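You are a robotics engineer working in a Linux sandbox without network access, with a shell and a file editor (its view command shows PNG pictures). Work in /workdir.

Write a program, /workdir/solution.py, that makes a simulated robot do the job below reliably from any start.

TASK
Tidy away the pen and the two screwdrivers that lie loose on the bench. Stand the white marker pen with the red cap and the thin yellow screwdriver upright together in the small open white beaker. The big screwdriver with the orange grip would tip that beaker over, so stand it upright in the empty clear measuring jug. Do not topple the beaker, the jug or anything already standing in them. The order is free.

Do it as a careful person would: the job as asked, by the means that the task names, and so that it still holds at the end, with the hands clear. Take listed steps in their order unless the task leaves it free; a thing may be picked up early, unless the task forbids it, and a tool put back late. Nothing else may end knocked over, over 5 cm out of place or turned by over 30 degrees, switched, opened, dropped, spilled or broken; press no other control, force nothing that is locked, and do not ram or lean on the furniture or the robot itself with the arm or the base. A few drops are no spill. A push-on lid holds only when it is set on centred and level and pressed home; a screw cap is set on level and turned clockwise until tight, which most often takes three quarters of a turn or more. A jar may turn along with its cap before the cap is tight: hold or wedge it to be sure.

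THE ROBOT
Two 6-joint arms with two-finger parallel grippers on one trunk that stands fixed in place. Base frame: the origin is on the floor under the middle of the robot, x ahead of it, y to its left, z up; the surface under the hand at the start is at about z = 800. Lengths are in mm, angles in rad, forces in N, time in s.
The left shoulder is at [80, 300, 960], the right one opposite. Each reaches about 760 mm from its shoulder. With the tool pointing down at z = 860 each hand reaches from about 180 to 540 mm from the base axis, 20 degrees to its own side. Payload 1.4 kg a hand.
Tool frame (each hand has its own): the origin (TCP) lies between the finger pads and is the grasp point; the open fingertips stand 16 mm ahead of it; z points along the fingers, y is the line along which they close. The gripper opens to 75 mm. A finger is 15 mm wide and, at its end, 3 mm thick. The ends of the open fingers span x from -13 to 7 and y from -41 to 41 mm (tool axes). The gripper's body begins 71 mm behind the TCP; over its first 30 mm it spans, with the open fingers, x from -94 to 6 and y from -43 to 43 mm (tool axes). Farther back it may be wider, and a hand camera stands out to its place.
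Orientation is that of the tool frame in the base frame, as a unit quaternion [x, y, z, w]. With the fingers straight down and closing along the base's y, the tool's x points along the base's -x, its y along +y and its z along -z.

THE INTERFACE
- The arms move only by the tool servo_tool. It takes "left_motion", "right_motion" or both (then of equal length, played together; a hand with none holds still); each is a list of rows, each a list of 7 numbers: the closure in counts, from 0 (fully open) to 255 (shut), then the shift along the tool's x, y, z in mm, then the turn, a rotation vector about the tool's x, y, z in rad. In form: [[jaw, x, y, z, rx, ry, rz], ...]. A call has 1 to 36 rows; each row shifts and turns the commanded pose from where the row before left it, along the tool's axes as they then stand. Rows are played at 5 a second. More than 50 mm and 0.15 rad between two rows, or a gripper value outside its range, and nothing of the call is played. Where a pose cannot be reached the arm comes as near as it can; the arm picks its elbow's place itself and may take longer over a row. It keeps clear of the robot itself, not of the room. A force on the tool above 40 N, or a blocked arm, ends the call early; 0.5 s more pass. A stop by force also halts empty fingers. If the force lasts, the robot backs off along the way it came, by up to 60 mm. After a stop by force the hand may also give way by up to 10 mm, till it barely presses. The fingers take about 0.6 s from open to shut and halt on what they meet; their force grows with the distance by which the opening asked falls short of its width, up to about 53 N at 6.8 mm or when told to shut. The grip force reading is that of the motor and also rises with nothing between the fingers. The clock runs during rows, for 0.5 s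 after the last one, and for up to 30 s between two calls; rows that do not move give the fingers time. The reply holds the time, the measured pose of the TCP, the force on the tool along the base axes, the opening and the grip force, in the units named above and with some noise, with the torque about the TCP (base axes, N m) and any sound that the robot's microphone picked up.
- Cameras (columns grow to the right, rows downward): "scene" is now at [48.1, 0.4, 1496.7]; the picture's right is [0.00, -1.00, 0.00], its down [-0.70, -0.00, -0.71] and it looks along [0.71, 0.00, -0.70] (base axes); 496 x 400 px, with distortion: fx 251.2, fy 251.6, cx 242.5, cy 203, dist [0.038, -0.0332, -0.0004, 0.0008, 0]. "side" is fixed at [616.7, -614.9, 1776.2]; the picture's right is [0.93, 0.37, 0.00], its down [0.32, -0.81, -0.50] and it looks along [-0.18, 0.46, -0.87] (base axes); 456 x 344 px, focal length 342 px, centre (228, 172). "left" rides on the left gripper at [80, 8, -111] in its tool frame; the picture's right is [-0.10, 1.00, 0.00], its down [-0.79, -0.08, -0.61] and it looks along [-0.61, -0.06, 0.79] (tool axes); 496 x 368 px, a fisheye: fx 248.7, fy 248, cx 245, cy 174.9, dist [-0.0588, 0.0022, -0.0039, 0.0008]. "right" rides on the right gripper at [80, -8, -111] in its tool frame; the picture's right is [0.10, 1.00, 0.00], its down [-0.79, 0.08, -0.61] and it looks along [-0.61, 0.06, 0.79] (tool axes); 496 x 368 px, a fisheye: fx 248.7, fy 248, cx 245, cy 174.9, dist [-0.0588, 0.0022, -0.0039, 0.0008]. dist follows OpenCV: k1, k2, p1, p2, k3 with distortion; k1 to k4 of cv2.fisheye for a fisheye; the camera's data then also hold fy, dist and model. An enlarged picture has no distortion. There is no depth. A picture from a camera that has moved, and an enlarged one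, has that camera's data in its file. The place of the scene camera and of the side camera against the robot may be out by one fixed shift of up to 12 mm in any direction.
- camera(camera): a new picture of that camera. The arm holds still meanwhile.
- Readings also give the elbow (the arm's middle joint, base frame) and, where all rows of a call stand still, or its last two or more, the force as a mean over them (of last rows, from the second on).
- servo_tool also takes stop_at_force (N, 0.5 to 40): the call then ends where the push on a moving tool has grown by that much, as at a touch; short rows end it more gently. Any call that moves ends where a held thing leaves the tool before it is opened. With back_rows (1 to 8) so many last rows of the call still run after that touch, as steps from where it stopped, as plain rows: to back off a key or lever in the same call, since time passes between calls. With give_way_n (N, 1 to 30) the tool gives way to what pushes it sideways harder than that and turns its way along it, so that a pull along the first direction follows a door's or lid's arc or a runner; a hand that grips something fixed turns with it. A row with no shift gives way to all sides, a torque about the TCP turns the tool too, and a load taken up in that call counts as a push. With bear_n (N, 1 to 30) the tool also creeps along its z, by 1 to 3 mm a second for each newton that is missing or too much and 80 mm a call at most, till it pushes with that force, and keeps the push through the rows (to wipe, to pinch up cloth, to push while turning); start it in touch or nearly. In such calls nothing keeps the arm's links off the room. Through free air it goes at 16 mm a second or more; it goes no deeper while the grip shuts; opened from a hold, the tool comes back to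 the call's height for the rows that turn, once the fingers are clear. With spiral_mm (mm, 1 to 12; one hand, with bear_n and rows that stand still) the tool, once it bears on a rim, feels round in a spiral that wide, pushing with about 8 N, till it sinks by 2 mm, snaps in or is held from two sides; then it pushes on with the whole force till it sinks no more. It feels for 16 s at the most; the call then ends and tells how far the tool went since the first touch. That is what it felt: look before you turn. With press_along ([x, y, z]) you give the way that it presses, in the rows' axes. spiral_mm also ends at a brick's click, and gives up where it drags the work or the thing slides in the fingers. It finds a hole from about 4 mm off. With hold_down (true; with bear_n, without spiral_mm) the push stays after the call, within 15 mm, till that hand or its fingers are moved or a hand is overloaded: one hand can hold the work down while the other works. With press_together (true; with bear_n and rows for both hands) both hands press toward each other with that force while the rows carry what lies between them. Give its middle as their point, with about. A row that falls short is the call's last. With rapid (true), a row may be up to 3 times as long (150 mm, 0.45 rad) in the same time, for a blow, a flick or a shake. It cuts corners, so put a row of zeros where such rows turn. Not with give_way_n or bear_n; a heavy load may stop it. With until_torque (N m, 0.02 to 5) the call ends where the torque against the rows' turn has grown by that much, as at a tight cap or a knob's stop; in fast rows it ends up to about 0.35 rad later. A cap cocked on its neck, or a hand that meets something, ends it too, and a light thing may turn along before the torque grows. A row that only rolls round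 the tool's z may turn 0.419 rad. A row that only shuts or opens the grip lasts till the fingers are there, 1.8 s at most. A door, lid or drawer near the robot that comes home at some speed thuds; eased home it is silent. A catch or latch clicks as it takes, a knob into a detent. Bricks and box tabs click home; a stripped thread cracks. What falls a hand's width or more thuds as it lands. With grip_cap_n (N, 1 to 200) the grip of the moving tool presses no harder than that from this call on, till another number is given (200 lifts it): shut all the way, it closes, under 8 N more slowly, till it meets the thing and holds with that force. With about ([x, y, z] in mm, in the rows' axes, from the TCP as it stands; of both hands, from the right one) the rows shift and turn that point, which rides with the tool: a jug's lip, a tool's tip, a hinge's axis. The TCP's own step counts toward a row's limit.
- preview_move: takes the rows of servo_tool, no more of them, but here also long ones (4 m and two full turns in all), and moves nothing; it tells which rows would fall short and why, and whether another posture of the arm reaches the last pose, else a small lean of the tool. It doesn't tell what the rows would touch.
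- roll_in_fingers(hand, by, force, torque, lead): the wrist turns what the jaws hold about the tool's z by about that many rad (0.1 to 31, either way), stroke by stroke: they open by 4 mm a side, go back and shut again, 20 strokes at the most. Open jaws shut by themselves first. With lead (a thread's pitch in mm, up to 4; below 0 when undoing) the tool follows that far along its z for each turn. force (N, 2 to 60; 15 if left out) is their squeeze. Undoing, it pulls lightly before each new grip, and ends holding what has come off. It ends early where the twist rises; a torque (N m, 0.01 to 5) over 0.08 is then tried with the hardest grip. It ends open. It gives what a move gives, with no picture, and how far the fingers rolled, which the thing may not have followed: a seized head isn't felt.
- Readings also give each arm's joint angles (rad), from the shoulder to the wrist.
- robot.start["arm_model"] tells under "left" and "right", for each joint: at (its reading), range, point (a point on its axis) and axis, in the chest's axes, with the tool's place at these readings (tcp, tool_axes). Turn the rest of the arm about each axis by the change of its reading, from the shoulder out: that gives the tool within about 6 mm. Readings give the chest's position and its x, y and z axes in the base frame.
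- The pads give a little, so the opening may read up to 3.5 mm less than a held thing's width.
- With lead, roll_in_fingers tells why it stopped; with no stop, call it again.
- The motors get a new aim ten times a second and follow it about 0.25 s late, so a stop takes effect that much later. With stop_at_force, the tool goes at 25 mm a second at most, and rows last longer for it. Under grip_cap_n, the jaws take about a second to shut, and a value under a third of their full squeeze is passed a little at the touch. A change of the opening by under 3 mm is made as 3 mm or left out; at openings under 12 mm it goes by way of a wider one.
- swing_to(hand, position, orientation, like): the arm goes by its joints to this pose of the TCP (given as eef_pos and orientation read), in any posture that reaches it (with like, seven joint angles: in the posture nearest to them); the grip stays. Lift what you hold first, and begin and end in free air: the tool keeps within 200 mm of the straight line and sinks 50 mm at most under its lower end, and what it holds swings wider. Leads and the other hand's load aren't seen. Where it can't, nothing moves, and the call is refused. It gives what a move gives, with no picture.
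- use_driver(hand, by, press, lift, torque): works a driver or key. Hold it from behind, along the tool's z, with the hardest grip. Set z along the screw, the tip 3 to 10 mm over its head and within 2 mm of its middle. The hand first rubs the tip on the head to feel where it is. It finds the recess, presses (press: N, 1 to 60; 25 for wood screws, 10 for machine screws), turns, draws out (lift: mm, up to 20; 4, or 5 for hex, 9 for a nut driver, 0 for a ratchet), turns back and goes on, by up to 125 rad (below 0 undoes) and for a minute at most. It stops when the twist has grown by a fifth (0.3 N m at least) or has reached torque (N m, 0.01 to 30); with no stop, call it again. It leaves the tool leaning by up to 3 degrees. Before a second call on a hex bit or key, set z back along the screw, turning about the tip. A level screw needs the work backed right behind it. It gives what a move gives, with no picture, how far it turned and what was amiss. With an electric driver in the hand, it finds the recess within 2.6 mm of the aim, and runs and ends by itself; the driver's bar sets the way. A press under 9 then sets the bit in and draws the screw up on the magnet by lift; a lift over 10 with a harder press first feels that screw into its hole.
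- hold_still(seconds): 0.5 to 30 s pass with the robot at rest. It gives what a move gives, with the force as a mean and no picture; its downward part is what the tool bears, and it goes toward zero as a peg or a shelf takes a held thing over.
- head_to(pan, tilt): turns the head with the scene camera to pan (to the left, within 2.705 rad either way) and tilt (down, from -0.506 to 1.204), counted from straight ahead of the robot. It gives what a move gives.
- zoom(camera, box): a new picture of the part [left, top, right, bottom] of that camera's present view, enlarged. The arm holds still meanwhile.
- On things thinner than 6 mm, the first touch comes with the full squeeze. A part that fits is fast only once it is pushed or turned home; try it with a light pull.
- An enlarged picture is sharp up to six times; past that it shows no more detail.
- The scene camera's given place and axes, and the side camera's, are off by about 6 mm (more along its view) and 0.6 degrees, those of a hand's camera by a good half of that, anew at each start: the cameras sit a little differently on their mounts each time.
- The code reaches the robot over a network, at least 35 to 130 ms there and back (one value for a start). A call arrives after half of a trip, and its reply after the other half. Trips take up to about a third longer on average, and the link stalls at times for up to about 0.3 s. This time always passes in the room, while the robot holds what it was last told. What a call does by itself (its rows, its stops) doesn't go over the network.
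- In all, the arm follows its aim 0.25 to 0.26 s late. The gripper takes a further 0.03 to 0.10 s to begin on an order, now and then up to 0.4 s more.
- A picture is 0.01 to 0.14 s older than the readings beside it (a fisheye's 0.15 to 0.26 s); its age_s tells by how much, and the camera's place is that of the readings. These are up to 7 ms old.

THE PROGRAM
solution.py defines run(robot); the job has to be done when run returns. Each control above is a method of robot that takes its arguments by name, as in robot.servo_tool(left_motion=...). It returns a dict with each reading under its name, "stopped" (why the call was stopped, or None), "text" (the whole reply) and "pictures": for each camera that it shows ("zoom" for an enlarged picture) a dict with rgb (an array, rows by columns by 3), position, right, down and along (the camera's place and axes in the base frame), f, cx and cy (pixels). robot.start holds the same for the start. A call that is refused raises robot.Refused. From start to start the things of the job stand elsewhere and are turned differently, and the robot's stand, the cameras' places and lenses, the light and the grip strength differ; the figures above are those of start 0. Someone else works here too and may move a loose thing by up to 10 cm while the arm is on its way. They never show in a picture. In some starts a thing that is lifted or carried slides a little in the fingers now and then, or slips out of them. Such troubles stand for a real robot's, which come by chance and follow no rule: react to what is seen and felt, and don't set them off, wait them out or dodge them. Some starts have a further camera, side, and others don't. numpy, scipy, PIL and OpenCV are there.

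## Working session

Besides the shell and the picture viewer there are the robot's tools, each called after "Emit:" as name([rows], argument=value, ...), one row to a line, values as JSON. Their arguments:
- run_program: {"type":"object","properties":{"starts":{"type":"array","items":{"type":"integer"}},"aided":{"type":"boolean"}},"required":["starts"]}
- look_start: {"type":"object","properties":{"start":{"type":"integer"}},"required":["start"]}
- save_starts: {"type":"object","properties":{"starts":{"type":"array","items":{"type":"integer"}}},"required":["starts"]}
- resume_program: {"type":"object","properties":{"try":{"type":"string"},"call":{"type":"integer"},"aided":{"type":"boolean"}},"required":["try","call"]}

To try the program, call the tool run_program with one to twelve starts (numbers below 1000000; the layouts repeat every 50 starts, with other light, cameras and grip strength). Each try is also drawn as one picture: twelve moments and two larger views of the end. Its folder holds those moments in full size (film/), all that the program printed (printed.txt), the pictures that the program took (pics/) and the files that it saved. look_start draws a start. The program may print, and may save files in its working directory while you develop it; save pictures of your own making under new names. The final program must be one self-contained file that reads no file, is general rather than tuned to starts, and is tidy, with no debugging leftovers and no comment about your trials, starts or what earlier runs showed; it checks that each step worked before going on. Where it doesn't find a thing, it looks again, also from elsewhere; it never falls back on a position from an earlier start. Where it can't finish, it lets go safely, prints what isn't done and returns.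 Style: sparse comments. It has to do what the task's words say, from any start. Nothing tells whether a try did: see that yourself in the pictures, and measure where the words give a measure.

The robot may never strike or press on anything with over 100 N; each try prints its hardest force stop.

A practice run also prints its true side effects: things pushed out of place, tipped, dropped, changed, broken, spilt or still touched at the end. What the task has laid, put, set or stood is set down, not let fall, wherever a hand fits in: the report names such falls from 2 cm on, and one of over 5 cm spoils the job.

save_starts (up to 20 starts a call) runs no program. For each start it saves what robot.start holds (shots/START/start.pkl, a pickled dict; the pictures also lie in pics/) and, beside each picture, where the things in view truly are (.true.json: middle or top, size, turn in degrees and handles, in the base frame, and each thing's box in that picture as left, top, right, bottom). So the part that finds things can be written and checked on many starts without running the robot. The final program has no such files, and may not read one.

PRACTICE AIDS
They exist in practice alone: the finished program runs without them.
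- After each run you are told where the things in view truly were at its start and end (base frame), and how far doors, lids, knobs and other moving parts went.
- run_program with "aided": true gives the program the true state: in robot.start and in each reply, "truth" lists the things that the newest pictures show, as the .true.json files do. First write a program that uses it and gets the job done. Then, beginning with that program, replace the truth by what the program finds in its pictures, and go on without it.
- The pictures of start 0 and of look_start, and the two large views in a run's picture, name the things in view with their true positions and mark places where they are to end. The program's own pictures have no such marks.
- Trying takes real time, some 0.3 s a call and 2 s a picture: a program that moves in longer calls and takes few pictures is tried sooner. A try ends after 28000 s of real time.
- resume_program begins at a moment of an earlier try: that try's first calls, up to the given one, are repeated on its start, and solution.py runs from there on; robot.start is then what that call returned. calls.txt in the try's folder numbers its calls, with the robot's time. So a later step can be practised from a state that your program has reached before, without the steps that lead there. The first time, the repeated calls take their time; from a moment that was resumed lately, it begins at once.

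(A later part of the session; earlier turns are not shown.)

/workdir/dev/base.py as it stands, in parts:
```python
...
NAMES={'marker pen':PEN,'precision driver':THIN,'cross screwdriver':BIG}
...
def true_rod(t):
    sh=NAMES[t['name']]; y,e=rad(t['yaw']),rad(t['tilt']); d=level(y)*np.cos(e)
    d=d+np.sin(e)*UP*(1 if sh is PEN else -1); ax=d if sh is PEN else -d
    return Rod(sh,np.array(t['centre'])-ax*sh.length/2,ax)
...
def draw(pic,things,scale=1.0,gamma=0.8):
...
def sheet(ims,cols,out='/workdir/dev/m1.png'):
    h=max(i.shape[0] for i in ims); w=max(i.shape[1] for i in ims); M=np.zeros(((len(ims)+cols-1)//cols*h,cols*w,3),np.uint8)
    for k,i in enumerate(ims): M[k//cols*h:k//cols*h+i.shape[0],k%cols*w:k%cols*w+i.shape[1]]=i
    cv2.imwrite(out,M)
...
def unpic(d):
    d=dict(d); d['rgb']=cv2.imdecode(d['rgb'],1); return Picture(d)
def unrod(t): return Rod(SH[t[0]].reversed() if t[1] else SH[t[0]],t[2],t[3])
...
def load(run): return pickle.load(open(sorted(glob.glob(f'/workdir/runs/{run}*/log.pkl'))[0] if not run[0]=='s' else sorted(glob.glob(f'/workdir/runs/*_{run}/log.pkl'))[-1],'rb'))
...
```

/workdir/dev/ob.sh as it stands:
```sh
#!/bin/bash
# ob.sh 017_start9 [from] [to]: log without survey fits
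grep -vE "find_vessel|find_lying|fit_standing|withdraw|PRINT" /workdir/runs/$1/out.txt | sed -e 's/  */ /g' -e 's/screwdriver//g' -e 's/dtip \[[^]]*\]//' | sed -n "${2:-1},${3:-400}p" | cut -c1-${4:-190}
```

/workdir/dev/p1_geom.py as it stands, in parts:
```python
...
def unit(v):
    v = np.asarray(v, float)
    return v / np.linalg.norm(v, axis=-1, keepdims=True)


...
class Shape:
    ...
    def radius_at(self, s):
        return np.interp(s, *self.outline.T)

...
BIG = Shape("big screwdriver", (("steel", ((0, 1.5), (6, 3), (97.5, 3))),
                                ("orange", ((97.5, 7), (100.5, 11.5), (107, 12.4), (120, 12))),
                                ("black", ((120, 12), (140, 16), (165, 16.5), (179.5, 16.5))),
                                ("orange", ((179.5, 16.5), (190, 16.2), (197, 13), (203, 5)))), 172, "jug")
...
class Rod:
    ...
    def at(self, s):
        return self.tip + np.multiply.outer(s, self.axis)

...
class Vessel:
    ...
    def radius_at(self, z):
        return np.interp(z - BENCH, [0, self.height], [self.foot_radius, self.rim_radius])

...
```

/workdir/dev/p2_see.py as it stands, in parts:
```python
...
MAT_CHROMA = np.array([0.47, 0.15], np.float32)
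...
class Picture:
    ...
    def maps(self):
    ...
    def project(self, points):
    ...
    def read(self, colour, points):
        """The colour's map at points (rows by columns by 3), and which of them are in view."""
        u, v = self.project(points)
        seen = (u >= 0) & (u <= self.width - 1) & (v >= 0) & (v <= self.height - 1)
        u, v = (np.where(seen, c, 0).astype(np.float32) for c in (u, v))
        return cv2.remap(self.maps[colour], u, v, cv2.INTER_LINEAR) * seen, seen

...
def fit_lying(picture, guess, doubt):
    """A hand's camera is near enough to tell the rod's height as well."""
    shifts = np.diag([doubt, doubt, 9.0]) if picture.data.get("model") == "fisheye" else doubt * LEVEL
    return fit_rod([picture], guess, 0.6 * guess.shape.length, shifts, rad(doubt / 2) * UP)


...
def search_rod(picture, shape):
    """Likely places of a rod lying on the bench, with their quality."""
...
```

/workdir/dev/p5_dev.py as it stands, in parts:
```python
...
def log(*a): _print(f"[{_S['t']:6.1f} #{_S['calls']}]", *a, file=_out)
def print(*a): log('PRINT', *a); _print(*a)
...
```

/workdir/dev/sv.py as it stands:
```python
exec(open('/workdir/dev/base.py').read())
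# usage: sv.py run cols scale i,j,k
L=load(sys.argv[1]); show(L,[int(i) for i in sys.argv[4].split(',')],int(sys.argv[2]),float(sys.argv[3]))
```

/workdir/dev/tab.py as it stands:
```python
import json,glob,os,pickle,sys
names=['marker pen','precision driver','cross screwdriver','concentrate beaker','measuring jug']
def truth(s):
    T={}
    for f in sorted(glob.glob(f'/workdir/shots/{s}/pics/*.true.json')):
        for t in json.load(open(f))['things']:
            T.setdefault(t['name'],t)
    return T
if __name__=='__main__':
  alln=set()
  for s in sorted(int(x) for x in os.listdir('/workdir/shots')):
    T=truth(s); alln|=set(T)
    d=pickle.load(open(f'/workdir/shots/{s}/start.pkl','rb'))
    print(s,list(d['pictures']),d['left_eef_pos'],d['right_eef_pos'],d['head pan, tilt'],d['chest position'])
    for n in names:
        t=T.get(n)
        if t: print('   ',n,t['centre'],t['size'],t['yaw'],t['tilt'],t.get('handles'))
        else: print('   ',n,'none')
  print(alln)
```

```bash
cd /workdir/dev; python sv.py 019_start24 4 0.9 50,58,122,135; cat > t21.py <<'E'
exec(open('/workdir/dev/base.py').read())
L=load(sys.argv[1]); last=None
for i,e in enumerate(L):
    T=e['truth']; 
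    if 'concentrate beaker' not in T: continue
    s=[(n[:4],[round(c) for c in T[n]['centre']],round(T[n].get('tilt',0))) for n in sys.argv[2].split(',') if n in T]
    if s!=last: print(i,e['t'],e['tag'],s)
    last=s
E
python t21.py 019_start24 "concentrate beaker,marker pen" | awk 'NR>5' | head -40
```

```text
21 74.8 check_vessel [('conc', [446, 31, 834], 0), ('mark', [445, 36, 955], 85)]
24 80.1 check_vessel [('conc', [446, 31, 834], 0), ('mark', [446, 39, 908], 85)]
27 82.6 check_vessel [('conc', [446, 31, 834], 0), ('mark', [448, 41, 881], 85)]
30 85.4 check_vessel [('conc', [447, 32, 834], 0), ('mark', [449, 42, 872], 85)]
33 110.0 find_vessel [('conc', [447, 32, 834], 0), ('mark', [454, 38, 871], 90)]
120 370.6 check_vessel [('conc', [447, 32, 834], 0), ('mark', [452, 40, 872], 88)]
123 384.0 aim_camera [('conc', [447, 32, 834], 0), ('mark', [454, 38, 871], 90)]
136 397.2 check_vessel [('conc', [447, 32, 834], 0), ('mark', [453, 42, 872], 86)]
139 410.7 aim_camera [('conc', [447, 31, 834], 0), ('mark', [454, 38, 871], 90)]
152 425.1 check_vessel [('conc', [447, 31, 834], 0), ('mark', [453, 39, 872], 88)]
155 450.6 see_in_hand [('conc', [449, 29, 834], 0), ('mark', [455, 35, 871], 90)]
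219 650.9 check_vessel [('conc', [449, 29, 834], 0), ('mark', [455, 36, 872], 89)]
222 652.7 check_vessel [('conc', [449, 29, 834], 0), ('mark', [455, 35, 872], 89)]
225 670.5 aim_camera [('conc', [449, 28, 834], 0), ('mark', [455, 34, 871], 90)]
241 692.9 check_vessel [('conc', [450, 28, 834], 0), ('mark', [455, 35, 871], 89)]
244 694.9 check_vessel [('conc', [449, 28, 834], 0), ('mark', [454, 36, 872], 88)]
247 708.5 aim_camera [('conc', [452, 25, 834], 0), ('mark', [457, 32, 871], 90)]
260 723.3 check_vessel [('conc', [452, 25, 834], 0), ('mark', [458, 31, 872], 90)]
263 726.1 check_vessel [('conc', [452, 25, 834], 0), ('mark', [461, 31, 872], 92)]
266 728.8 check_vessel [('conc', [452, 25, 834], 0), ('mark', [458, 32, 871], 90)]
269 755.6 see_in_hand [('conc', [457, 20, 834], 0), ('mark', [461, 28, 871], 90)]
298 850.8 check_vessel [('conc', [457, 20, 834], 0), ('mark', [463, 27, 872], 91)]
301 853.6 check_vessel [('conc', [457, 20, 834], 1), ('mark', [462, 29, 871], 89)]
304 855.5 check_vessel [('conc', [457, 21, 834], 1), ('mark', [463, 31, 871], 88)]
305 855.5 aim_camera [('conc', [457, 21, 834], 1), ('mark', [463, 32, 871], 88)]
307 873.7 aim_camera [('conc', [457, 19, 834], 0), ('mark', [461, 27, 871], 90)]
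326 899.3 check_vessel [('conc', [457, 19, 834], 0), ('mark', [463, 27, 872], 90)]
329 902.0 check_vessel [('conc', [457, 20, 834], 0), ('mark', [460, 28, 871], 89)]
332 904.2 check_vessel [('conc', [457, 20, 834], 0), ('mark', [461, 29, 871], 88)]
335 918.0 aim_camera [('conc', [455, 18, 834], 0), ('mark', [459, 26, 871], 90)]
354 942.7 check_vessel [('conc', [455, 18, 834], 0), ('mark', [458, 27, 871], 89)]
357 946.8 check_vessel [('conc', [455, 18, 834], 0), ('mark', [461, 26, 871], 90)]
360 972.4 see_in_hand [('conc', [459, 12, 834], 0), ('mark', [462, 21, 871], 90)]
389 1062.2 check_vessel [('conc', [461, 10, 835], 4), ('mark', [471, -1, 870], 114)]
392 1067.5 check_vessel [('conc', [460, 9, 835], 4), ('mark', [464, -5, 870], 113)]
395 1073.7 check_vessel [('conc', [461, 9, 836], 5), ('mark', [466, -6, 870], 114)]
398 1075.8 check_vessel [('conc', [460, 7, 836], 7), ('mark', [464, -9, 870], 116)]
401 1081.5 check_vessel [('conc', [460, 7, 836], 7), ('mark', [464, -9, 870], 115)]
407 1091.6 check_vessel [('conc', [462, 8, 836], 6), ('mark', [469, -6, 870], 115)]
410 1094.4 check_vessel [('conc', [464, 8, 837], 9), ('mark', [476, -6, 870], 117)]
```

View /workdir/dev/m1.png

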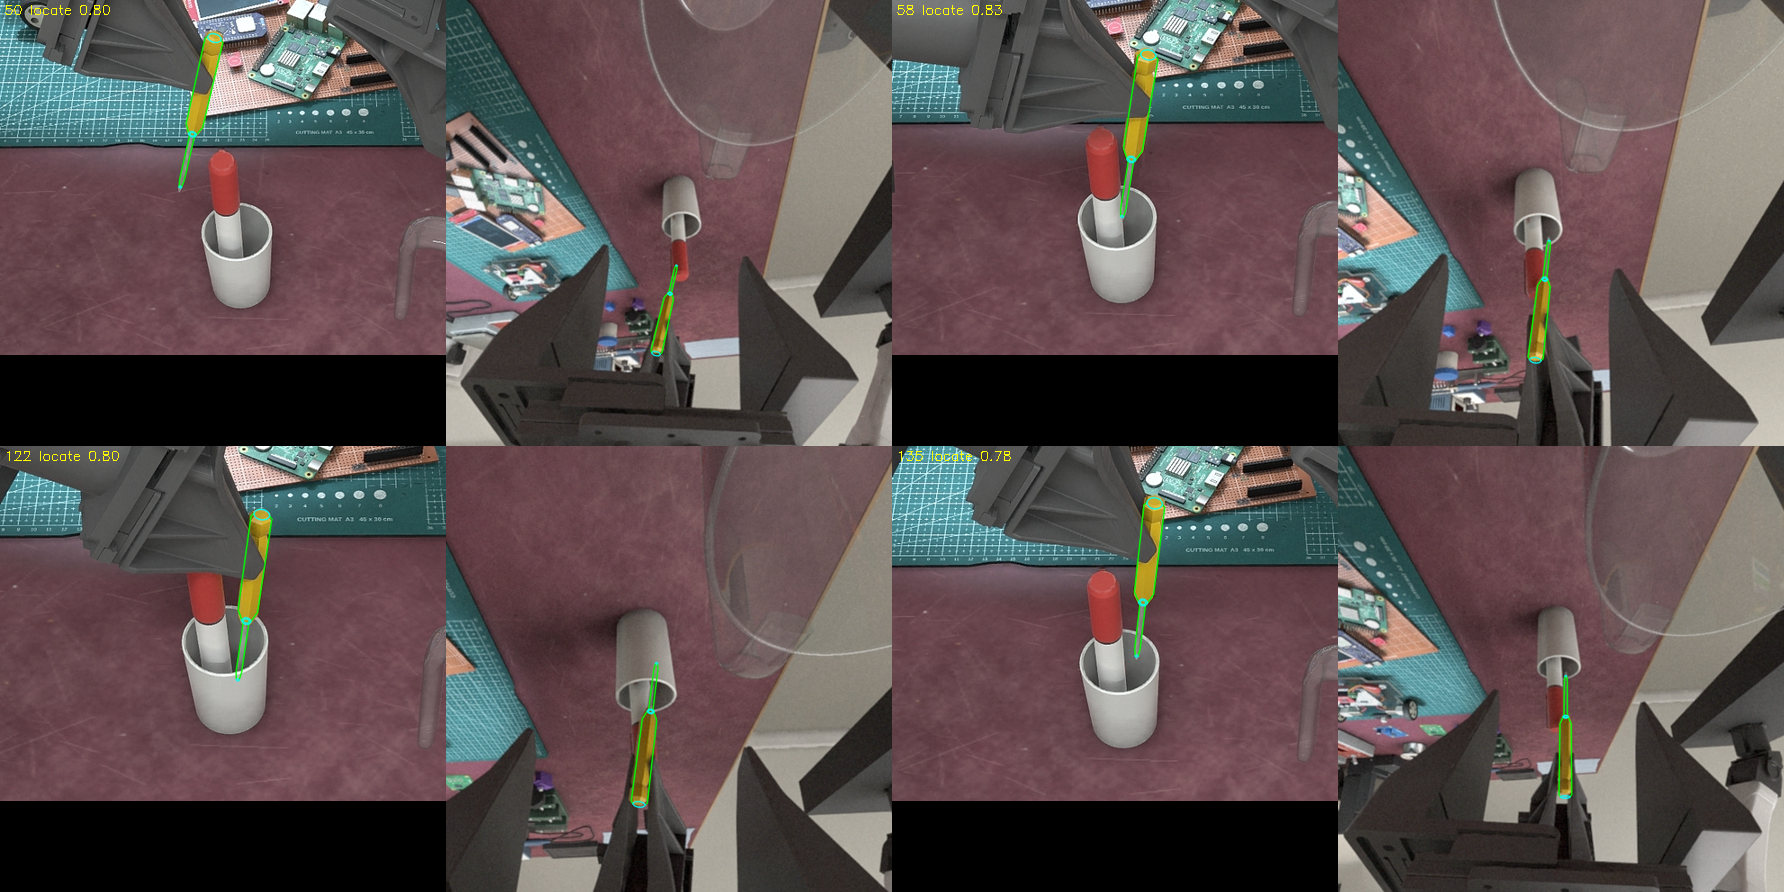

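```bash
cd /workdir/dev; for s in 23 18 28; do echo == $s; python t21.py 019_start$s "concentrate beaker,measuring jug" | awk 'NR>1' | cut -c1-110 | head -14; ./ob.sh 019_start$s 1 500 175 | grep -E "bring_over|choose"; done
```

```text
== 23
47 192.9 check_vessel [('conc', [419, 81, 834], 0), ('meas', [473, -108, 872], 0)]
101 396.0 check_vessel [('conc', [426, 78, 834], 0), ('meas', [473, -108, 872], 0)]
[ 26.3 #25] choose_grasp marker pen left turned=True slant 0 cost 0.00 later 1.63 lay [506.8 307.9 816. ] (24.5s)
[ 118.6 #85] choose_grasp marker pen left turned=False slant 19 cost 0.00 later 1.37 lay None (3.4s)
[ 169.2 #120] bring_over_vessel pinch 111.5 droop 2.1 cost 1.26 spot [ 3.5 -2. 3. ] axis [0.08, -0.05, 1.0] way [-0.05, 0.03, 1.0] z [0.26, -0.89, -0.38] shift [2.4 3.2 0. ] (
[ 254.0 #202] choose_grasp thin  left turned=True slant -10 cost 0.06 later 3.97 lay [494.4 197.7 816.8] (9.8s)
[ 318.7 #249] choose_grasp thin  left turned=False slant 26 cost 0.03 later 3.26 lay None (5.8s)
[ 375.0 #286] bring_over_vessel pinch 104.8 droop 1.8 cost 3.08 spot [-11. 0. 3.] axis [0.07, 0.17, 0.98] way [0.02, 0.08, 1.0] z [0.56, -0.73, -0.38] shift [ 8.4 -4.7 0. ] (1
[ 416.5 #336] choose_grasp big  right turned=False slant -10 cost 0.12 later 0.52 lay [ 491.4 -446.7 818.6] (4.4s)
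[ 438.4 #349] choose_grasp big  right turned=False slant -20 cost 0.24 later 0.65 lay [ 508. -455.6 817.1] (5.7s)
[ 492.9 #399] choose_grasp big  right turned=False slant 26 cost 0.25 later 0.04 lay None (0.4s)
[ 546.9 #436] bring_over_vessel pinch 172.1 droop 16.2 cost 0.26 spot [ 3.5 -2. 11. ] axis [0.22, -0.13, 0.97] way [-0.03, 0.01, 1.0] z [0.75, 0.08, -0.66] shift [ 1.3 12.8 0.
== 18
32 113.4 check_vessel [('conc', [367, 73, 834], 0), ('meas', [411, -249, 872], 0)]
88 336.0 check_vessel [('conc', [370, 69, 834], 0), ('meas', [411, -249, 872], 0)]
125 458.2 check_vessel [('conc', [370, 69, 834], 0), ('meas', [414, -251, 874], 2)]
128 461.3 check_vessel [('conc', [370, 69, 834], 0), ('meas', [413, -249, 872], 0)]
[ 48.8 #41] choose_grasp marker pen left turned=True slant 5 cost 0.51 later 2.40 lay None (0.9s)
[ 101.6 #83] bring_over_vessel pinch 111.5 droop 11.8 cost 2.11 spot [ 2. -3.5 3. ] axis [0.05, -0.08, 1.0] way [-0.03, 0.05, 1.0] z [0.1, -0.98, -0.16] shift [-13.5 9.1 0. ] 
[ 169.3 #148] choose_grasp thin  left turned=False slant 0 cost 0.00 later 4.71 lay [398.2 276.7 816. ] (10.1s)
[ 260.4 #220] choose_grasp thin  left turned=False slant 26 cost 0.03 later 4.47 lay None (11.2s)
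[ 321.9 #260] bring_over_vessel pinch 108.3 droop 7.9 cost 3.72 spot [-9.5 5.5 3. ] axis [0.14, 0.11, 0.98] way [0.06, 0.06, 1.0] z [0.04, -0.93, -0.36] shift [-2.6 0.3 0. ] (
[ 387.7 #331] choose_grasp big  right turned=False slant 5 cost 0.05 later 1.07 lay None (0.5s)
[ 434.7 #367] bring_over_vessel pinch 168.7 droop -25.2 cost 1.03 spot [ 3.5 -2. 11. ] axis [0.22, -0.13, 0.97] way [-0.03, 0.01, 1.0] z [0.9, -0.17, -0.41] shift [25.1 2.1 0.
== 28
87 261.4 check_vessel [('conc', [536, 118, 834], 0), ('meas', [421, -96, 872], 0)]
123 353.9 check_vessel [('conc', [536, 118, 834], 0), ('meas', [422, -95, 873], 1)]
126 356.7 check_vessel [('conc', [536, 118, 834], 0), ('meas', [424, -92, 873], 1)]
129 378.0 find_vessel [('conc', [536, 118, 834], 0), ('meas', [423, -92, 872], 0)]
[ 13.6 #15] choose_grasp marker pen left turned=False slant -10 cost 0.06 later 1.13 lay [508.3 300.4 816.8] (15.9s)
[ 89.2 #69] choose_grasp marker pen left turned=False slant 12 cost 0.11 later 0.88 lay None (0.8s)
[ 146.0 #113] bring_over_vessel pinch 113.1 droop 16.2 cost 1.61 spot [ 3.5 -2. 3. ] axis [0.08, -0.05, 1.0] way [-0.05, 0.03, 1.0] z [0.3, -0.93, -0.22] shift [-26.8 1.5 0. ]
[ 177.9 #149] choose_grasp thin  left turned=False slant 19 cost 0.00 later 5.17 lay None (16.2s)
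[ 248.4 #194] bring_over_vessel pinch 111.3 droop 15.2 cost 6.35 spot [-6.9 4. 3. ] axis [0.01, 0.11, 0.99] way [-0.0, 0.12, 1.0] z [0.48, -0.85, -0.22] shift [-22.8 -3.6 0. ]
[ 281.9 #233] choose_grasp big  right turned=False slant 5 cost 0.05 later 0.94 lay None (0.2s)
[ 329.0 #270] bring_over_vessel pinch 172.3 droop -9.7 cost 0.84 spot [ 3.5 2. 11. ] axis [0.22, 0.13, 0.97] way [-0.03, -0.01, 1.0] z [0.24, 0.91, -0.33] shift [-1.8 -6.7 0. 
```

```bash
cd /workdir/dev; for s in 25 17 22; do echo == $s; ./ob.sh 019_start$s 1 500 170 | grep -B7 -A1 -m1 -E "SETBACK"; done; echo == 29; python t21.py 019_start29 "measuring jug"; ./ob.sh 019_start29 1 500 150 | grep -E "survey|SETB|big" | head -12
```

```text
== 25
[ 26.4 #19] come_over marker pen q 0.92 d [-8. -4.3 7.1] ang 0.5 err [-0.3 -2.2 7.1] #9
[ 33.9 #28] come_over marker pen q 0.87 d [-0.3 0.6 0.1] ang 0.2 err [-0.5 -1.5 7.2] #10
[ 35.4 #29] come_over (2.7s)
[ 39.7 #34] descend height 11.2 off [ 2.5 0.4 11.2] lag [-1.4 -1.4 -6.6] (0.0s)
[ 40.5 #36] pick marker pen q 0.90 d [ -0.5 1.3 -14. ] ang 0.2 err [-1. -0.2 4.2] #11
[ 42.5 #37] set_opening 0 -> width 0.0 (0.0s)
[ 44.5 #38] set_opening 48 -> width 47.6 (0.0s)
[ 44.5 #38] pick SETBACK the fingers missed the marker pen
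[ 51.3 #47] survey left ['marker pen', 'thin ', 'big '] shift [0. 0. 0.] (4.3s)
== 17
[ 13.3 #15] survey left ['marker pen', 'thin ', 'big '] shift [0. 0. 0.] (4.4s)
[ 13.3 #15] choose_grasp marker pen left turned=True slant 12 cost 1.15 later 1.38 lay None (1.9s)
[ 26.3 #19] come_over marker pen q 0.94 d [-3.8 1.8 0.7] ang 0.7 err [ 1.4 -2.4 0.7] #9
[ 27.7 #20] come_over (2.5s)
[ 34.8 #28] descend height -0.8 off [-0.4 -0.2 -0.8] lag [ -0.5 -0.8 -13.1] (0.0s)
[ 35.6 #30] pick marker pen q 0.00 d [ 1.1 0.1 -0.5] ang 0.3 err [-48.6 44.7 -0.5] #10
[ 35.6 #30] pick SETBACK the marker pen is not between the fingers
[ 43.0 #39] survey left ['marker pen', 'thin ', 'big '] shift [0. 0. 0.] (2.7s)
== 22
[ 330.8 #285] come_over big  q 0.76 d [12.3 12.4 0.7] ang 3.2 err [3.2 2.7 2.2] #117
[ 333.8 #289] come_over big  q 0.74 d [ 0.6 1.8 -1.5] ang 0.2 err [3.8 4.6 0.6] #118
[ 335.0 #290] come_over (1.1s)
[ 340.1 #296] descend height 4.1 off [ 0.7 -0.4 4.1] lag [ -2.3 -2.1 -11.7] (0.0s)
[ 340.9 #298] pick big  q 0.79 d [ 0.3 0.2 -1. ] ang 0.1 err [4.1 4.8 3.8] #119
[ 342.6 #299] set_opening 0 -> width 32.8 (0.0s)
[ 344.4 #300] STOP stopped in row 6 (right hand): the held thing left the tool; the commanded pose is now the measured one
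[ 344.4 #300] pick SETBACK the right arm was held up: stopped in row 6 (right hand): the held thing left the tool; the commanded pose is now the measured one
[ 345.8 #301] set_opening 10 -> width 10.0 (0.0s)
== 29
0 13.4 find_vessel [('meas', [522, 0, 872], 0)]
13 66.7 aim_camera [('meas', [461, -10, 872], 0)]
[ 13.4 #15] survey left ['marker pen', 'thin ', 'big '] shift [0. 0. 0.] (4.9s)
[ 104.7 #92] survey left ['thin ', 'big '] shift [0. 0. 0.] (3.8s)
[ 166.7 #136] survey left ['thin ', 'big '] shift [0. 0. 0.] (3.2s)
[ 268.7 #212] survey left ['big '] shift [0. 0. 0.] (1.5s)
[ 268.7 #212] choose_grasp big  right turned=False slant 12 cost 0.32 later 0.41 lay None (0.2s)
[ 277.4 #216] come_over big  q 0.74 d [ 9.5 16.4 -0.3] ang 1.8 err [5.8 8.4 1.2] #91
[ 282.1 #222] come_over big  q 0.75 d [-0.3 0.8 0.4] ang 0.4 err [5.7 9.3 1.7] #92
[ 290.3 #232] pick big  q 0.76 d [ 0.6 -0.3 -3.1] ang 0.3 err [6.2 9. 2. ] #93
[ 294.7 #236] see_in_hand big  q 0.73 d [4.2 4.1 1.2] ang 4.1 err [5.2 9.2 1.6] #94
[ 317.2 #246] see_in_hand big  q 0.62 d [ 0.4 -0.2 0.8] ang 0.9 err [-5.1 8.9 1. ] #96
[ 317.2 #249] locate big  q 0.49 d [15.5 1.5 1.5] ang 3.3 relerr [ 5.1 -0.1 -2.3] tip [-19.9 -31.8 171.9] ax [0.19, 0.14] views 2 #99
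[ 318.9 #253] locate big  q 0.52 d [-0.5 -0. 1.4] ang 0.5 relerr [ 4.1 0.2 -0.2] tip [ -5.4 -4.8 170.9] ax [0.23, 0.14] views 2 #102
```

```bash
cd /workdir/dev; ./ob.sh 019_start18 1 600 170 | grep -vE "aim_camera|check_vessel" | tail -22; ./ob.sh 019_start28 1 600 170 | grep -vE "aim_camera|check_vessel" | tail -14; python - <<'E'
exec(open('/workdir/dev/base.py').read())
ims=[]
for run,idx in (('019_start18',[127]),('019_start28',[128,89,92]),):
    L=load(run)
    for i in idx:
        e=L[i]
        if 'fit' not in e: print(run,i,e['tag']); continue
        ims+=[draw(unpic(p),[unrod(e['fit'])],0.9) for p in [e['pic']]+e['more']]
sheet(ims,4)
E
```

```text
[ 411.0 #353] see_in_hand big  q 0.70 d [1.4 2.3 0.2] ang 1.4 err [ 3.8 6.5 -2.4] #107
[ 411.0 #353] pick pinch 168.8 at [0. 2.7 7.7] axis [-1.0, -0.02, -0.07] w 31.6 (0.3s)
[ 432.2 #363] see_in_hand big  q 0.62 d [0.1 0.2 0.1] ang 0.1 err [ 15.5 -0.4 -12.6] #109
[ 432.2 #366] locate big  q 0.48 d [-17.2 -12.3 29.2] ang 4.7 relerr [-6.1 6.2 11.3] tip [-58.1 -4.5 195.7] ax [0.16, -0.11] views 2 #112
[ 434.7 #367] bring_over_vessel pinch 168.7 droop -25.2 cost 1.03 spot [ 3.5 -2. 11. ] axis [0.22, -0.13, 0.97] way [-0.03, 0.01, 1.0] z [0.9, -0.17, -0.41] shift [25.1 2
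[ 434.7 #370] locate big  q 0.48 d [ 3.1 -1.5 -1.8] ang 0.3 relerr [-3.2 3. 8.5] tip [ -8.6 -2.5 162.6] ax [0.25, -0.11] views 2 #115
[ 441.3 #380] locate big  q 0.47 d [-0.7 -0.5 0.2] ang 0.5 relerr [-2.8 3.4 8.6] tip [ -1.7 -1.7 162.9] ax [0.21, -0.12] views 2 #118
[ 441.3 #380] steer 152 views 2 droop -23.6 (0.9s)
[ 448.0 #386] descend height 73.4 off [-1.2 0.6 73.4] lag [ 4.4 -0.5 3. ] (0.0s)
[ 448.0 #389] locate big  q 0.49 d [ 2.5 -0.9 -3.9] ang 1.0 relerr [-0.5 1.2 4.5] tip [10. -4.4 79.3] ax [0.18, -0.11] views 2 #121
[ 451.1 #395] locate big  q 0.48 d [-0.7 -0.9 0.4] ang 0.3 relerr [-0.8 0.9 5.5] tip [ 0.1 -3.1 84.4] ax [0.19, -0.11] views 2 #124
[ 451.1 #395] steer 74 views 2 droop -20.2 (0.7s)
[ 458.2 #402] descend height 6.9 off [0.8 0. 6.9] lag [ 1. -2.1 -1.5] (0.0s)
[ 458.2 #405] locate big  q 0.42 d [ 7.8 -3. -6.9] ang 0.9 relerr [ 3.1 -2.4 -2.1] tip [14. -5.2 9.1] ax [0.16, -0.1] views 2 #127
[ 461.3 #411] locate big  q 0.51 d [ 0.4 -0.9 0.2] ang 2.2 relerr [ 5.6 -1.8 -0.9] tip [ 2.4 -6.2 20.6] ax [0.22, -0.11] views 2 #130
[ 461.3 #411] steer 7 views 2 droop -13.4 (0.9s)
[ 467.7 #418] descend height -0.6 off [ 3.3 0.9 -0.6] lag [-2.1 -1.4 -6.2] (0.0s)
[ 467.7 #421] locate big  q 0.49 d [ 1.3 -2.1 -1.8] ang 1.6 relerr [ 4.7 -3. -2.8] tip [10.7 -1. 8.6] ax [0.2, -0.14] views 2 #133
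[ 467.7 #421] lower_in (3.0s)
[ 470.0 #422] set_opening 73 -> width 73.4 (0.0s)
[ 470.0 #422] stand (4.4s)
[ 487.0 #433] survey left [] shift [0. 0. 0.] (2.1s)
[ 337.5 #288] steer 152 views 2 droop -11.9 (0.7s)
[ 344.7 #295] descend height 73.6 off [-2.7 -2. 73.6] lag [1.5 1.5 1. ] (0.0s)
[ 344.7 #298] locate big  q 0.65 d [ 11.9 0.6 -11. ] ang 2.1 relerr [ 3.8 3.5 -1.4] tip [ 7.8 -0.4 74.9] ax [0.24, 0.13] views 2 #119
[ 346.7 #303] locate big  q 0.63 d [-7. -1. 7.4] ang 1.5 relerr [-1.3 2.4 5.3] tip [-1.4 0. 90.8] ax [0.21, 0.13] views 2 #122
[ 346.7 #303] steer 74 views 2 droop -8.4 (0.5s)
[ 353.9 #310] descend height 7.9 off [0.3 0.3 7.9] lag [ 2. 0.7 -1.8] (0.0s)
[ 353.9 #313] locate big  q 0.64 d [ 0.4 0.9 -3.9] ang 1.3 relerr [-1.3 3.2 1.2] tip [ 5.9 -0.3 14.4] ax [0.19, 0.14] views 2 #125
[ 353.9 #313] steer 7 views 2 droop -4.5 (0.2s)
[ 356.7 #316] descend height 2.5 off [-0.2 2.1 2.5] lag [ 1.8 -1.2 -12.3] (0.0s)
[ 356.7 #319] locate big  q 0.64 d [ 1.6 0.7 -0.2] ang 0.7 relerr [-0.7 2.9 0.4] tip [ 7.6 -0.4 12.5] ax [0.19, 0.14] views 2 #128
[ 356.7 #319] lower_in (1.8s)
[ 358.9 #320] set_opening 73 -> width 73.1 (0.0s)
[ 358.9 #320] stand (2.6s)
[ 378.0 #331] survey left [] shift [0. 0. 0.] (2.1s)
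```

View /workdir/dev/m1.png

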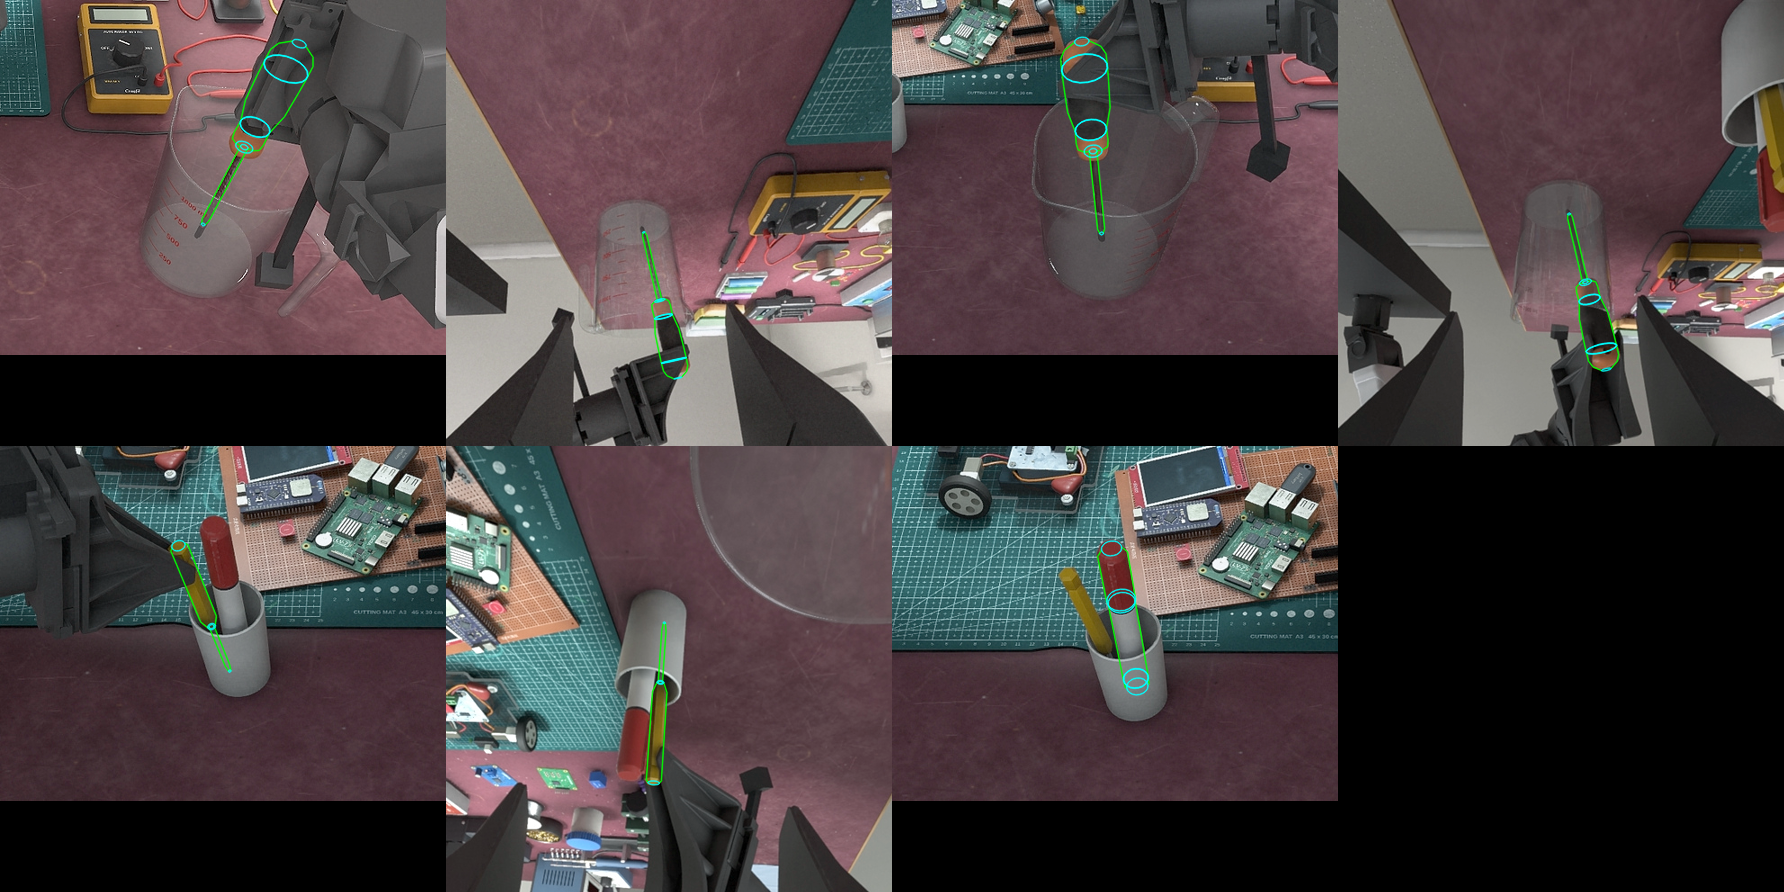

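```bash
cd /workdir/dev; for s in 18 23; do echo == $s; sed -n '1,/survey/p' ../runs/019_start$s/out.txt | sed -e 's/  */ /g' | cut -c1-150; done; echo; cat ../runs/01[89]_*/out.txt | grep -E "find_vessel|find_lying|fit_standing" | sed -E 's/^\[[^]]*\] +//' | awk '{for(i=1;i<=NF;i++) if($i=="q"){k=$1" "$2; q=$(i+1); b=int(q*10); h[k,b]++; ks[k]=1}} END{for(k in ks){printf "%-24s",k; for(b=0;b<10;b++) printf "%4d",h[k,b]; print ""}}' | sort
```

```text
== 18
[ 14.7 #11] find_vessel beaker q 0.98 d [-0.6 -0.1 0. ] at [371. 71.3 800. ] err [ 6. -2.7] #0
[ 14.7 #12] find_vessel jug q 0.74 d [-0.1 -0.3 0. ] at [ 425.3 -250.6 800. ] err [ 2.5 -9. ] #1
[ 14.7 #13] find_lying marker pen q 0.93 d [-1.2 -1.4 0. ] ang 0.2 err [ 7.1 -4.8 0. ] #2
[ 14.7 #13] find_lying marker pen q 0.37 d [-2.2 -0.1 0. ] ang 0.2 err [-55.5 60.7 0. ] #3
[ 14.7 #14] find_lying thin screwdriver q 0.99 d [-0.7 0.7 0. ] ang 0.2 err [ 6.9 -1.7 0.4] #4
[ 14.7 #14] find_lying thin screwdriver q 0.76 d [-0.4 -1.3 0. ] ang 0.0 err [ 14.1 -53.2 0.4] #5
[ 29.9 #30] find_lying big screwdriver q 0.14 d [-2.1 5.4 0. ] ang 1.4 err [334.9 270.9 2.7] #6
[ 29.9 #30] find_lying big screwdriver q 0.11 d [ 1. 11.3 0. ] ang 0.4 err [223. 429.9 2.7] #7
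[ 43.6 #38] find_lying big screwdriver q 0.64 d [0.2 0.4 0. ] ang 0.5 err [-9.7 15.6 0.1] #8
[ 43.6 #38] find_lying big screwdriver q 0.09 d [ 4.1 -8.6 0. ] ang 0.0 err [172.6 -63.5 0.1] #9
[ 48.8 #41] survey left ['marker pen', 'thin screwdriver', 'big screwdriver'] shift [0. 0. 0.] (10.1s)
== 23
[ 13.8 #11] find_vessel beaker q 0.98 d [-0.4 0.1 0. ] at [407.4 82.5 800. ] err [-6.6 -0.5] #0
[ 13.8 #12] find_vessel jug q 0.83 d [-0.3 -0. 0. ] at [ 453.5 -106.5 800. ] err [-6.8 -4.4] #1
[ 13.8 #13] find_lying marker pen q 0.92 d [-0.7 -0.7 0. ] ang 0.4 err [-8.6 -1. 0. ] #2
[ 13.8 #13] find_lying marker pen q 0.35 d [-1.3 0.9 0. ] ang 0.9 err [-73.8 61.8 0. ] #3
[ 13.8 #14] find_lying thin screwdriver q 0.99 d [-0.3 -0.5 0. ] ang 0.1 err [-8.9 -0.6 0.4] #4
[ 13.8 #14] find_lying thin screwdriver q 0.75 d [-2.7 -0.2 0. ] ang 0.3 err [-61.2 2.7 0.4] #5
[ 22.9 #23] find_lying big screwdriver q 0.77 d [-1.5 1.2 0. ] ang 0.1 err [-10.9 0. 1.5] #6
[ 22.9 #23] find_lying big screwdriver q 0.11 d [-7.2 5.7 0. ] ang 1.4 err [ 114.4 -135.2 1.5] #7
[ 26.3 #25] survey left ['marker pen', 'thin screwdriver', 'big screwdriver'] shift [0. 0. 0.] (6.8s)

find_lying big             6  59  27   0   1   1  16  19  36  11
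find_lying marker          0   0   1  20   5   3   0   5  12  10
find_lying thin            0   0   0   0   0   0   0  62   0  42
find_vessel beaker         0   0   0   2   8   1   0  23  51  26
find_vessel jug            0   0   0   0   0  11  18  35  37   0
fit_standing big           4   0   0   0   1   1  36   0   0   0
fit_standing marker        0   2   0   0   0   0   0   7  42 159
fit_standing thin         12   0   0   0   0   0   0   1   4  34
```

```bash
cd /workdir/dev; python - <<'E'
exec(open('/workdir/dev/base.py').read())
ims=[]
for run in ('019_start18','019_start23'):
    L=load(run); e=[e for e in L if e['tag']=='map'][0]
    p=unpic(e['pics'][1]); t=true_rod(e['truth']['cross screwdriver'])
    print([(r.tip,q) for r,q in search_rod(p,BIG)], t.tip, BIG.patch)
    print('fit at truth',fit_lying(p,t,7)[1])
    ims.append(draw(p,[],1.2))
    ims.append(cv2.resize(np.dstack([p.maps['black'],p.maps['steel']*0.5,p.maps['orange']])*255,None,fx=1.2,fy=1.2).astype(np.uint8))
sheet(ims,2)
E
```

```text
[(array([ 558.3, -449.8,  816.5]), np.float64(0.3008024150078154)), (array([567.2, -34.7, 816.5]), np.float64(0.18581906603468973)), (array([ 507.4, -317.5,  816.5]), np.float64(0.16330071684212366))] [ 279.9 -332.   815. ] ('orange', 191.25)
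fit at truth 0.4798742982940862
[(array([ 629.4, -603.9,  816.5]), np.float64(0.34571591470144825)), (array([ 781.8, -114.5,  816.5]), np.float64(0.1805901261481925)), (array([878.5,   6.2, 816.5]), np.float64(0.20945878520147493))] [ 437.8 -369.8  815. ] ('orange', 191.25)
fit at truth 0.6172562442675003
```

View /workdir/dev/m1.png

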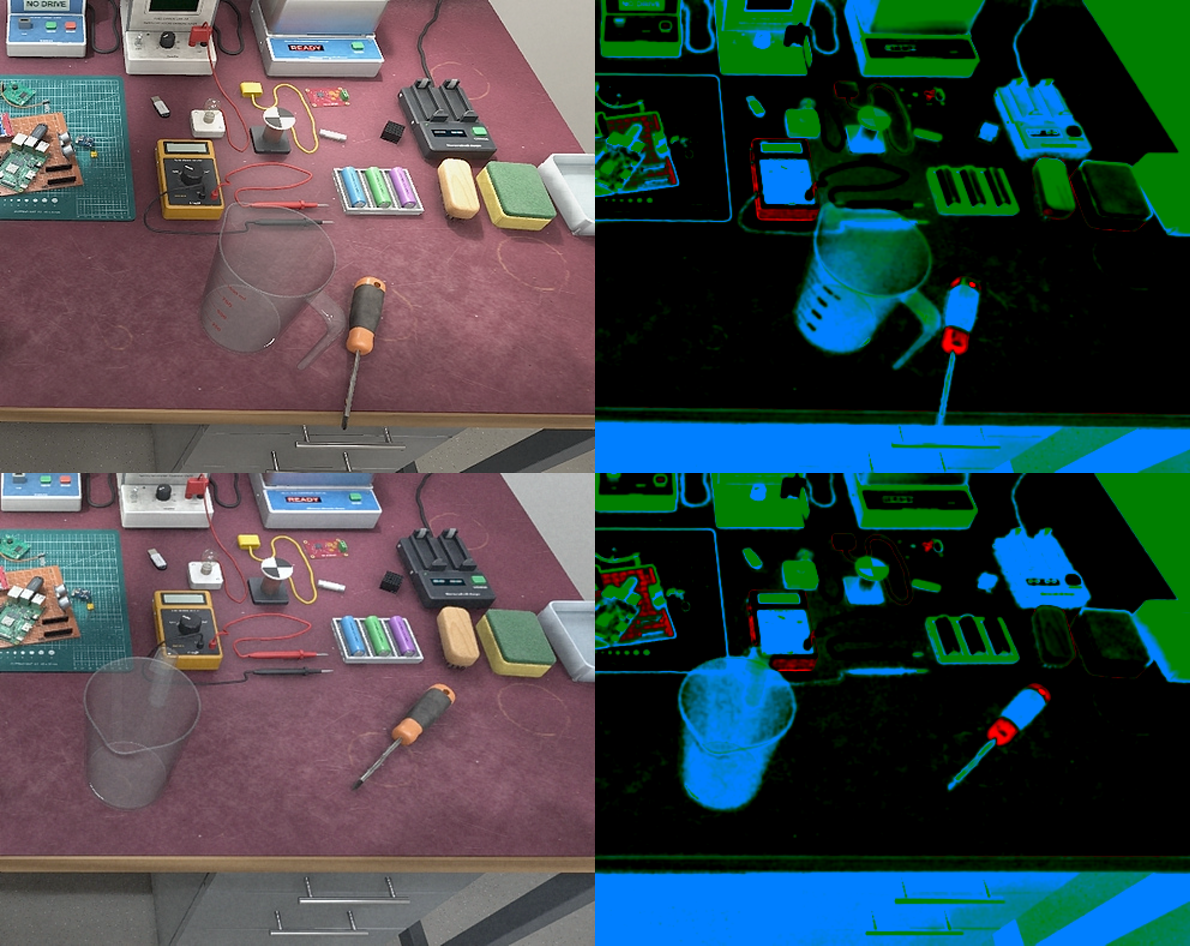

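```bash
cd /workdir/dev; cat > t22.py <<'E'
exec(open('/workdir/dev/base.py').read())
import os
def chroma(p):
    light = np.log(cv2.GaussianBlur(p.data["rgb"].astype(np.float32), (0, 0), 0.8) + 6)
    c = light[..., [0, 2]] - light[..., [1]]; value = light.mean(2)
    mat = (np.abs(c - MAT_CHROMA).max(2) < 0.17) & (value > 3)
    m=np.median(c[mat],axis=0); vm=np.median(value[mat])
    return c-(m-MAT_CHROMA), value-vm, m, np.exp(vm)
seen=set()
for d in sorted(glob.glob('/workdir/runs/01[6-9]_*')+glob.glob('/workdir/runs/02*')):
    st=d.split('_')[-1]
    if st in seen or not os.path.exists(d+'/log.pkl'): continue
    seen.add(st); L=pickle.load(open(d+'/log.pkl','rb'))
    out=f'{st:8}'
    for name,ss in (('big screwdriver',(110,190)),('thin screwdriver',(90,)),('marker pen',(110,))):
        es=[e for e in L if e['tag']=='find_lying' and e['fit'][0]==name and e['q']>0.55 and abs(e['fit'][2][0]-e['truth'][[k for k,v in NAMES.items() if v.name==name][0]]['centre'][0])<130]
        e=max(es[:2],key=lambda e:e['q']); p=unpic(e['pic']); r=unrod(e['fit']); c,v,m,vm=chroma(p)
        n=unit(np.cross(r.axis,r.tip-p.eye))
        for s in ss:
            pts=np.array([r.at(s+a)+b*n*r.shape.radius_at(s) for a in(-4,0,4) for b in(-.6,-.3,0,.3,.6)]); u,w=p.project(pts); u=np.clip(np.rint(u),0,p.width-1).astype(int); w=np.clip(np.rint(w),0,p.height-1).astype(int)
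            out+=' | %.2f(%.2f) %.2f(%.2f)'%(np.median(c[w,u,0]),np.percentile(c[w,u,0],15),np.median(c[w,u,1]),np.percentile(c[w,u,1],85))
    print(out,'mat %.2f %.2f %.0f'%(*m,vm))
E
python t22.py
```

```text
start1   | 0.47(0.44) -0.41(-0.35) | 0.51(0.44) -0.46(-0.37) | 0.21(0.21) -1.47(-1.44) | 0.97(0.60) -0.01(0.02) mat 0.47 0.14 74
start4   | 0.47(0.43) -0.42(-0.33) | 0.04(0.03) -0.02(-0.02) | 0.21(0.21) -1.44(-1.38) | 1.04(1.00) -0.03(-0.02) mat 0.55 0.12 77
start5   | 0.48(0.28) -0.40(-0.17) | 0.58(0.55) -0.50(-0.44) | 0.22(0.22) -1.36(-1.30) | 0.83(0.75) -0.01(0.03) mat 0.44 0.15 64
start6   | 0.46(0.40) -0.40(-0.32) | 0.55(0.48) -0.48(-0.42) | 0.21(0.21) -1.43(-1.34) | 1.02(1.00) -0.04(-0.02) mat 0.47 0.14 69
start7   | 0.41(0.39) -0.38(-0.36) | 0.48(0.32) -0.48(-0.30) | 0.21(0.21) -1.39(-1.37) | 0.92(0.47) 0.01(0.03) mat 0.42 0.22 79
start8   | 0.43(0.08) -0.37(-0.05) | 0.56(0.53) -0.52(-0.49) | 0.21(0.20) -1.48(-1.38) | 0.97(0.45) -0.01(0.02) mat 0.45 0.18 82
start10  | 0.36(0.05) -0.26(-0.02) | 0.59(0.57) -0.51(-0.48) | 0.22(0.21) -1.47(-1.44) | 1.04(1.02) -0.03(-0.02) mat 0.49 0.13 67
start11  | 0.43(0.37) -0.39(-0.30) | 0.50(0.35) -0.49(-0.31) | 0.21(0.20) -1.40(-1.27) | 0.99(0.97) -0.03(-0.02) mat 0.53 0.08 64
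start12  | 0.41(0.33) -0.37(-0.23) | 0.44(0.30) -0.37(-0.22) | 0.21(0.20) -1.54(-1.49) | 0.99(0.97) -0.04(-0.02) mat 0.56 0.08 75
start14  | 0.49(0.42) -0.42(-0.34) | 0.04(0.03) -0.02(-0.01) | 0.23(0.21) -1.46(-1.44) | 0.96(0.75) -0.01(0.02) mat 0.49 0.12 67
start15  | 0.49(0.47) -0.42(-0.37) | 0.09(0.04) -0.03(-0.01) | 0.23(0.20) -1.55(-1.49) | 1.01(0.72) -0.02(0.02) mat 0.50 0.08 68
start16  | 0.48(0.45) -0.41(-0.33) | 0.43(0.05) -0.31(0.00) | 0.22(0.21) -1.45(-1.37) | 1.04(1.02) -0.03(-0.01) mat 0.49 0.10 69
start9   | 0.47(0.43) -0.40(-0.30) | 0.04(0.04) -0.01(-0.01) | 0.23(0.21) -1.49(-1.44) | 1.01(0.64) -0.03(0.01) mat 0.47 0.15 70
start17  | 0.46(0.37) -0.38(-0.22) | 0.17(0.06) -0.04(0.01) | 0.22(0.21) -1.49(-1.24) | 0.94(0.88) -0.02(0.00) mat 0.52 0.11 55
start18  | 0.39(0.34) -0.31(-0.27) | 0.36(0.23) -0.22(-0.07) | 0.21(0.21) -1.46(-1.42) | 1.01(0.86) -0.03(-0.01) mat 0.50 0.12 75
start19  | 0.46(0.13) -0.40(-0.07) | 0.55(0.51) -0.53(-0.47) | 0.22(0.21) -1.45(-1.41) | 1.10(0.96) -0.03(-0.02) mat 0.46 0.15 80
start20  | 0.46(0.39) -0.41(-0.27) | 0.05(0.05) -0.02(-0.00) | 0.22(0.20) -1.49(-1.47) | 0.92(0.75) -0.02(-0.01) mat 0.51 0.09 67
start22  | 0.48(0.40) -0.42(-0.31) | 0.55(0.47) -0.48(-0.42) | 0.21(0.21) -1.53(-1.52) | 1.03(1.01) -0.04(-0.02) mat 0.54 0.11 68
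start23  | 0.44(0.38) -0.34(-0.26) | 0.03(0.03) -0.02(-0.02) | 0.22(0.21) -1.45(-1.39) | 1.02(0.97) -0.02(-0.00) mat 0.45 0.17 76
start24  | 0.47(0.45) -0.40(-0.34) | 0.04(0.03) -0.01(-0.00) | 0.22(0.22) -1.45(-1.42) | 1.03(1.02) -0.03(-0.02) mat 0.46 0.11 76
start25  | 0.48(0.43) -0.40(-0.31) | 0.54(0.45) -0.50(-0.36) | 0.21(0.20) -1.43(-1.26) | 1.03(0.48) -0.01(0.01) mat 0.46 0.11 73
start26  | 0.49(0.45) -0.43(-0.36) | 0.03(0.02) -0.03(-0.01) | 0.21(0.21) -1.44(-1.33) | 0.96(0.51) -0.01(0.03) mat 0.44 0.17 65
start27  | 0.48(0.35) -0.39(-0.21) | 0.59(0.54) -0.52(-0.47) | 0.22(0.21) -1.41(-1.41) | 0.95(0.91) -0.03(-0.01) mat 0.44 0.17 64
start28  | 0.47(0.45) -0.44(-0.39) | 0.43(0.09) -0.38(-0.05) | 0.24(0.22) -1.53(-1.48) | 1.03(1.01) -0.05(-0.03) mat 0.43 0.16 57
start29  | 0.45(0.42) -0.43(-0.37) | 0.03(0.02) -0.04(-0.02) | 0.21(0.20) -1.44(-1.42) | 0.94(0.41) -0.01(0.03) mat 0.52 0.09 85
```

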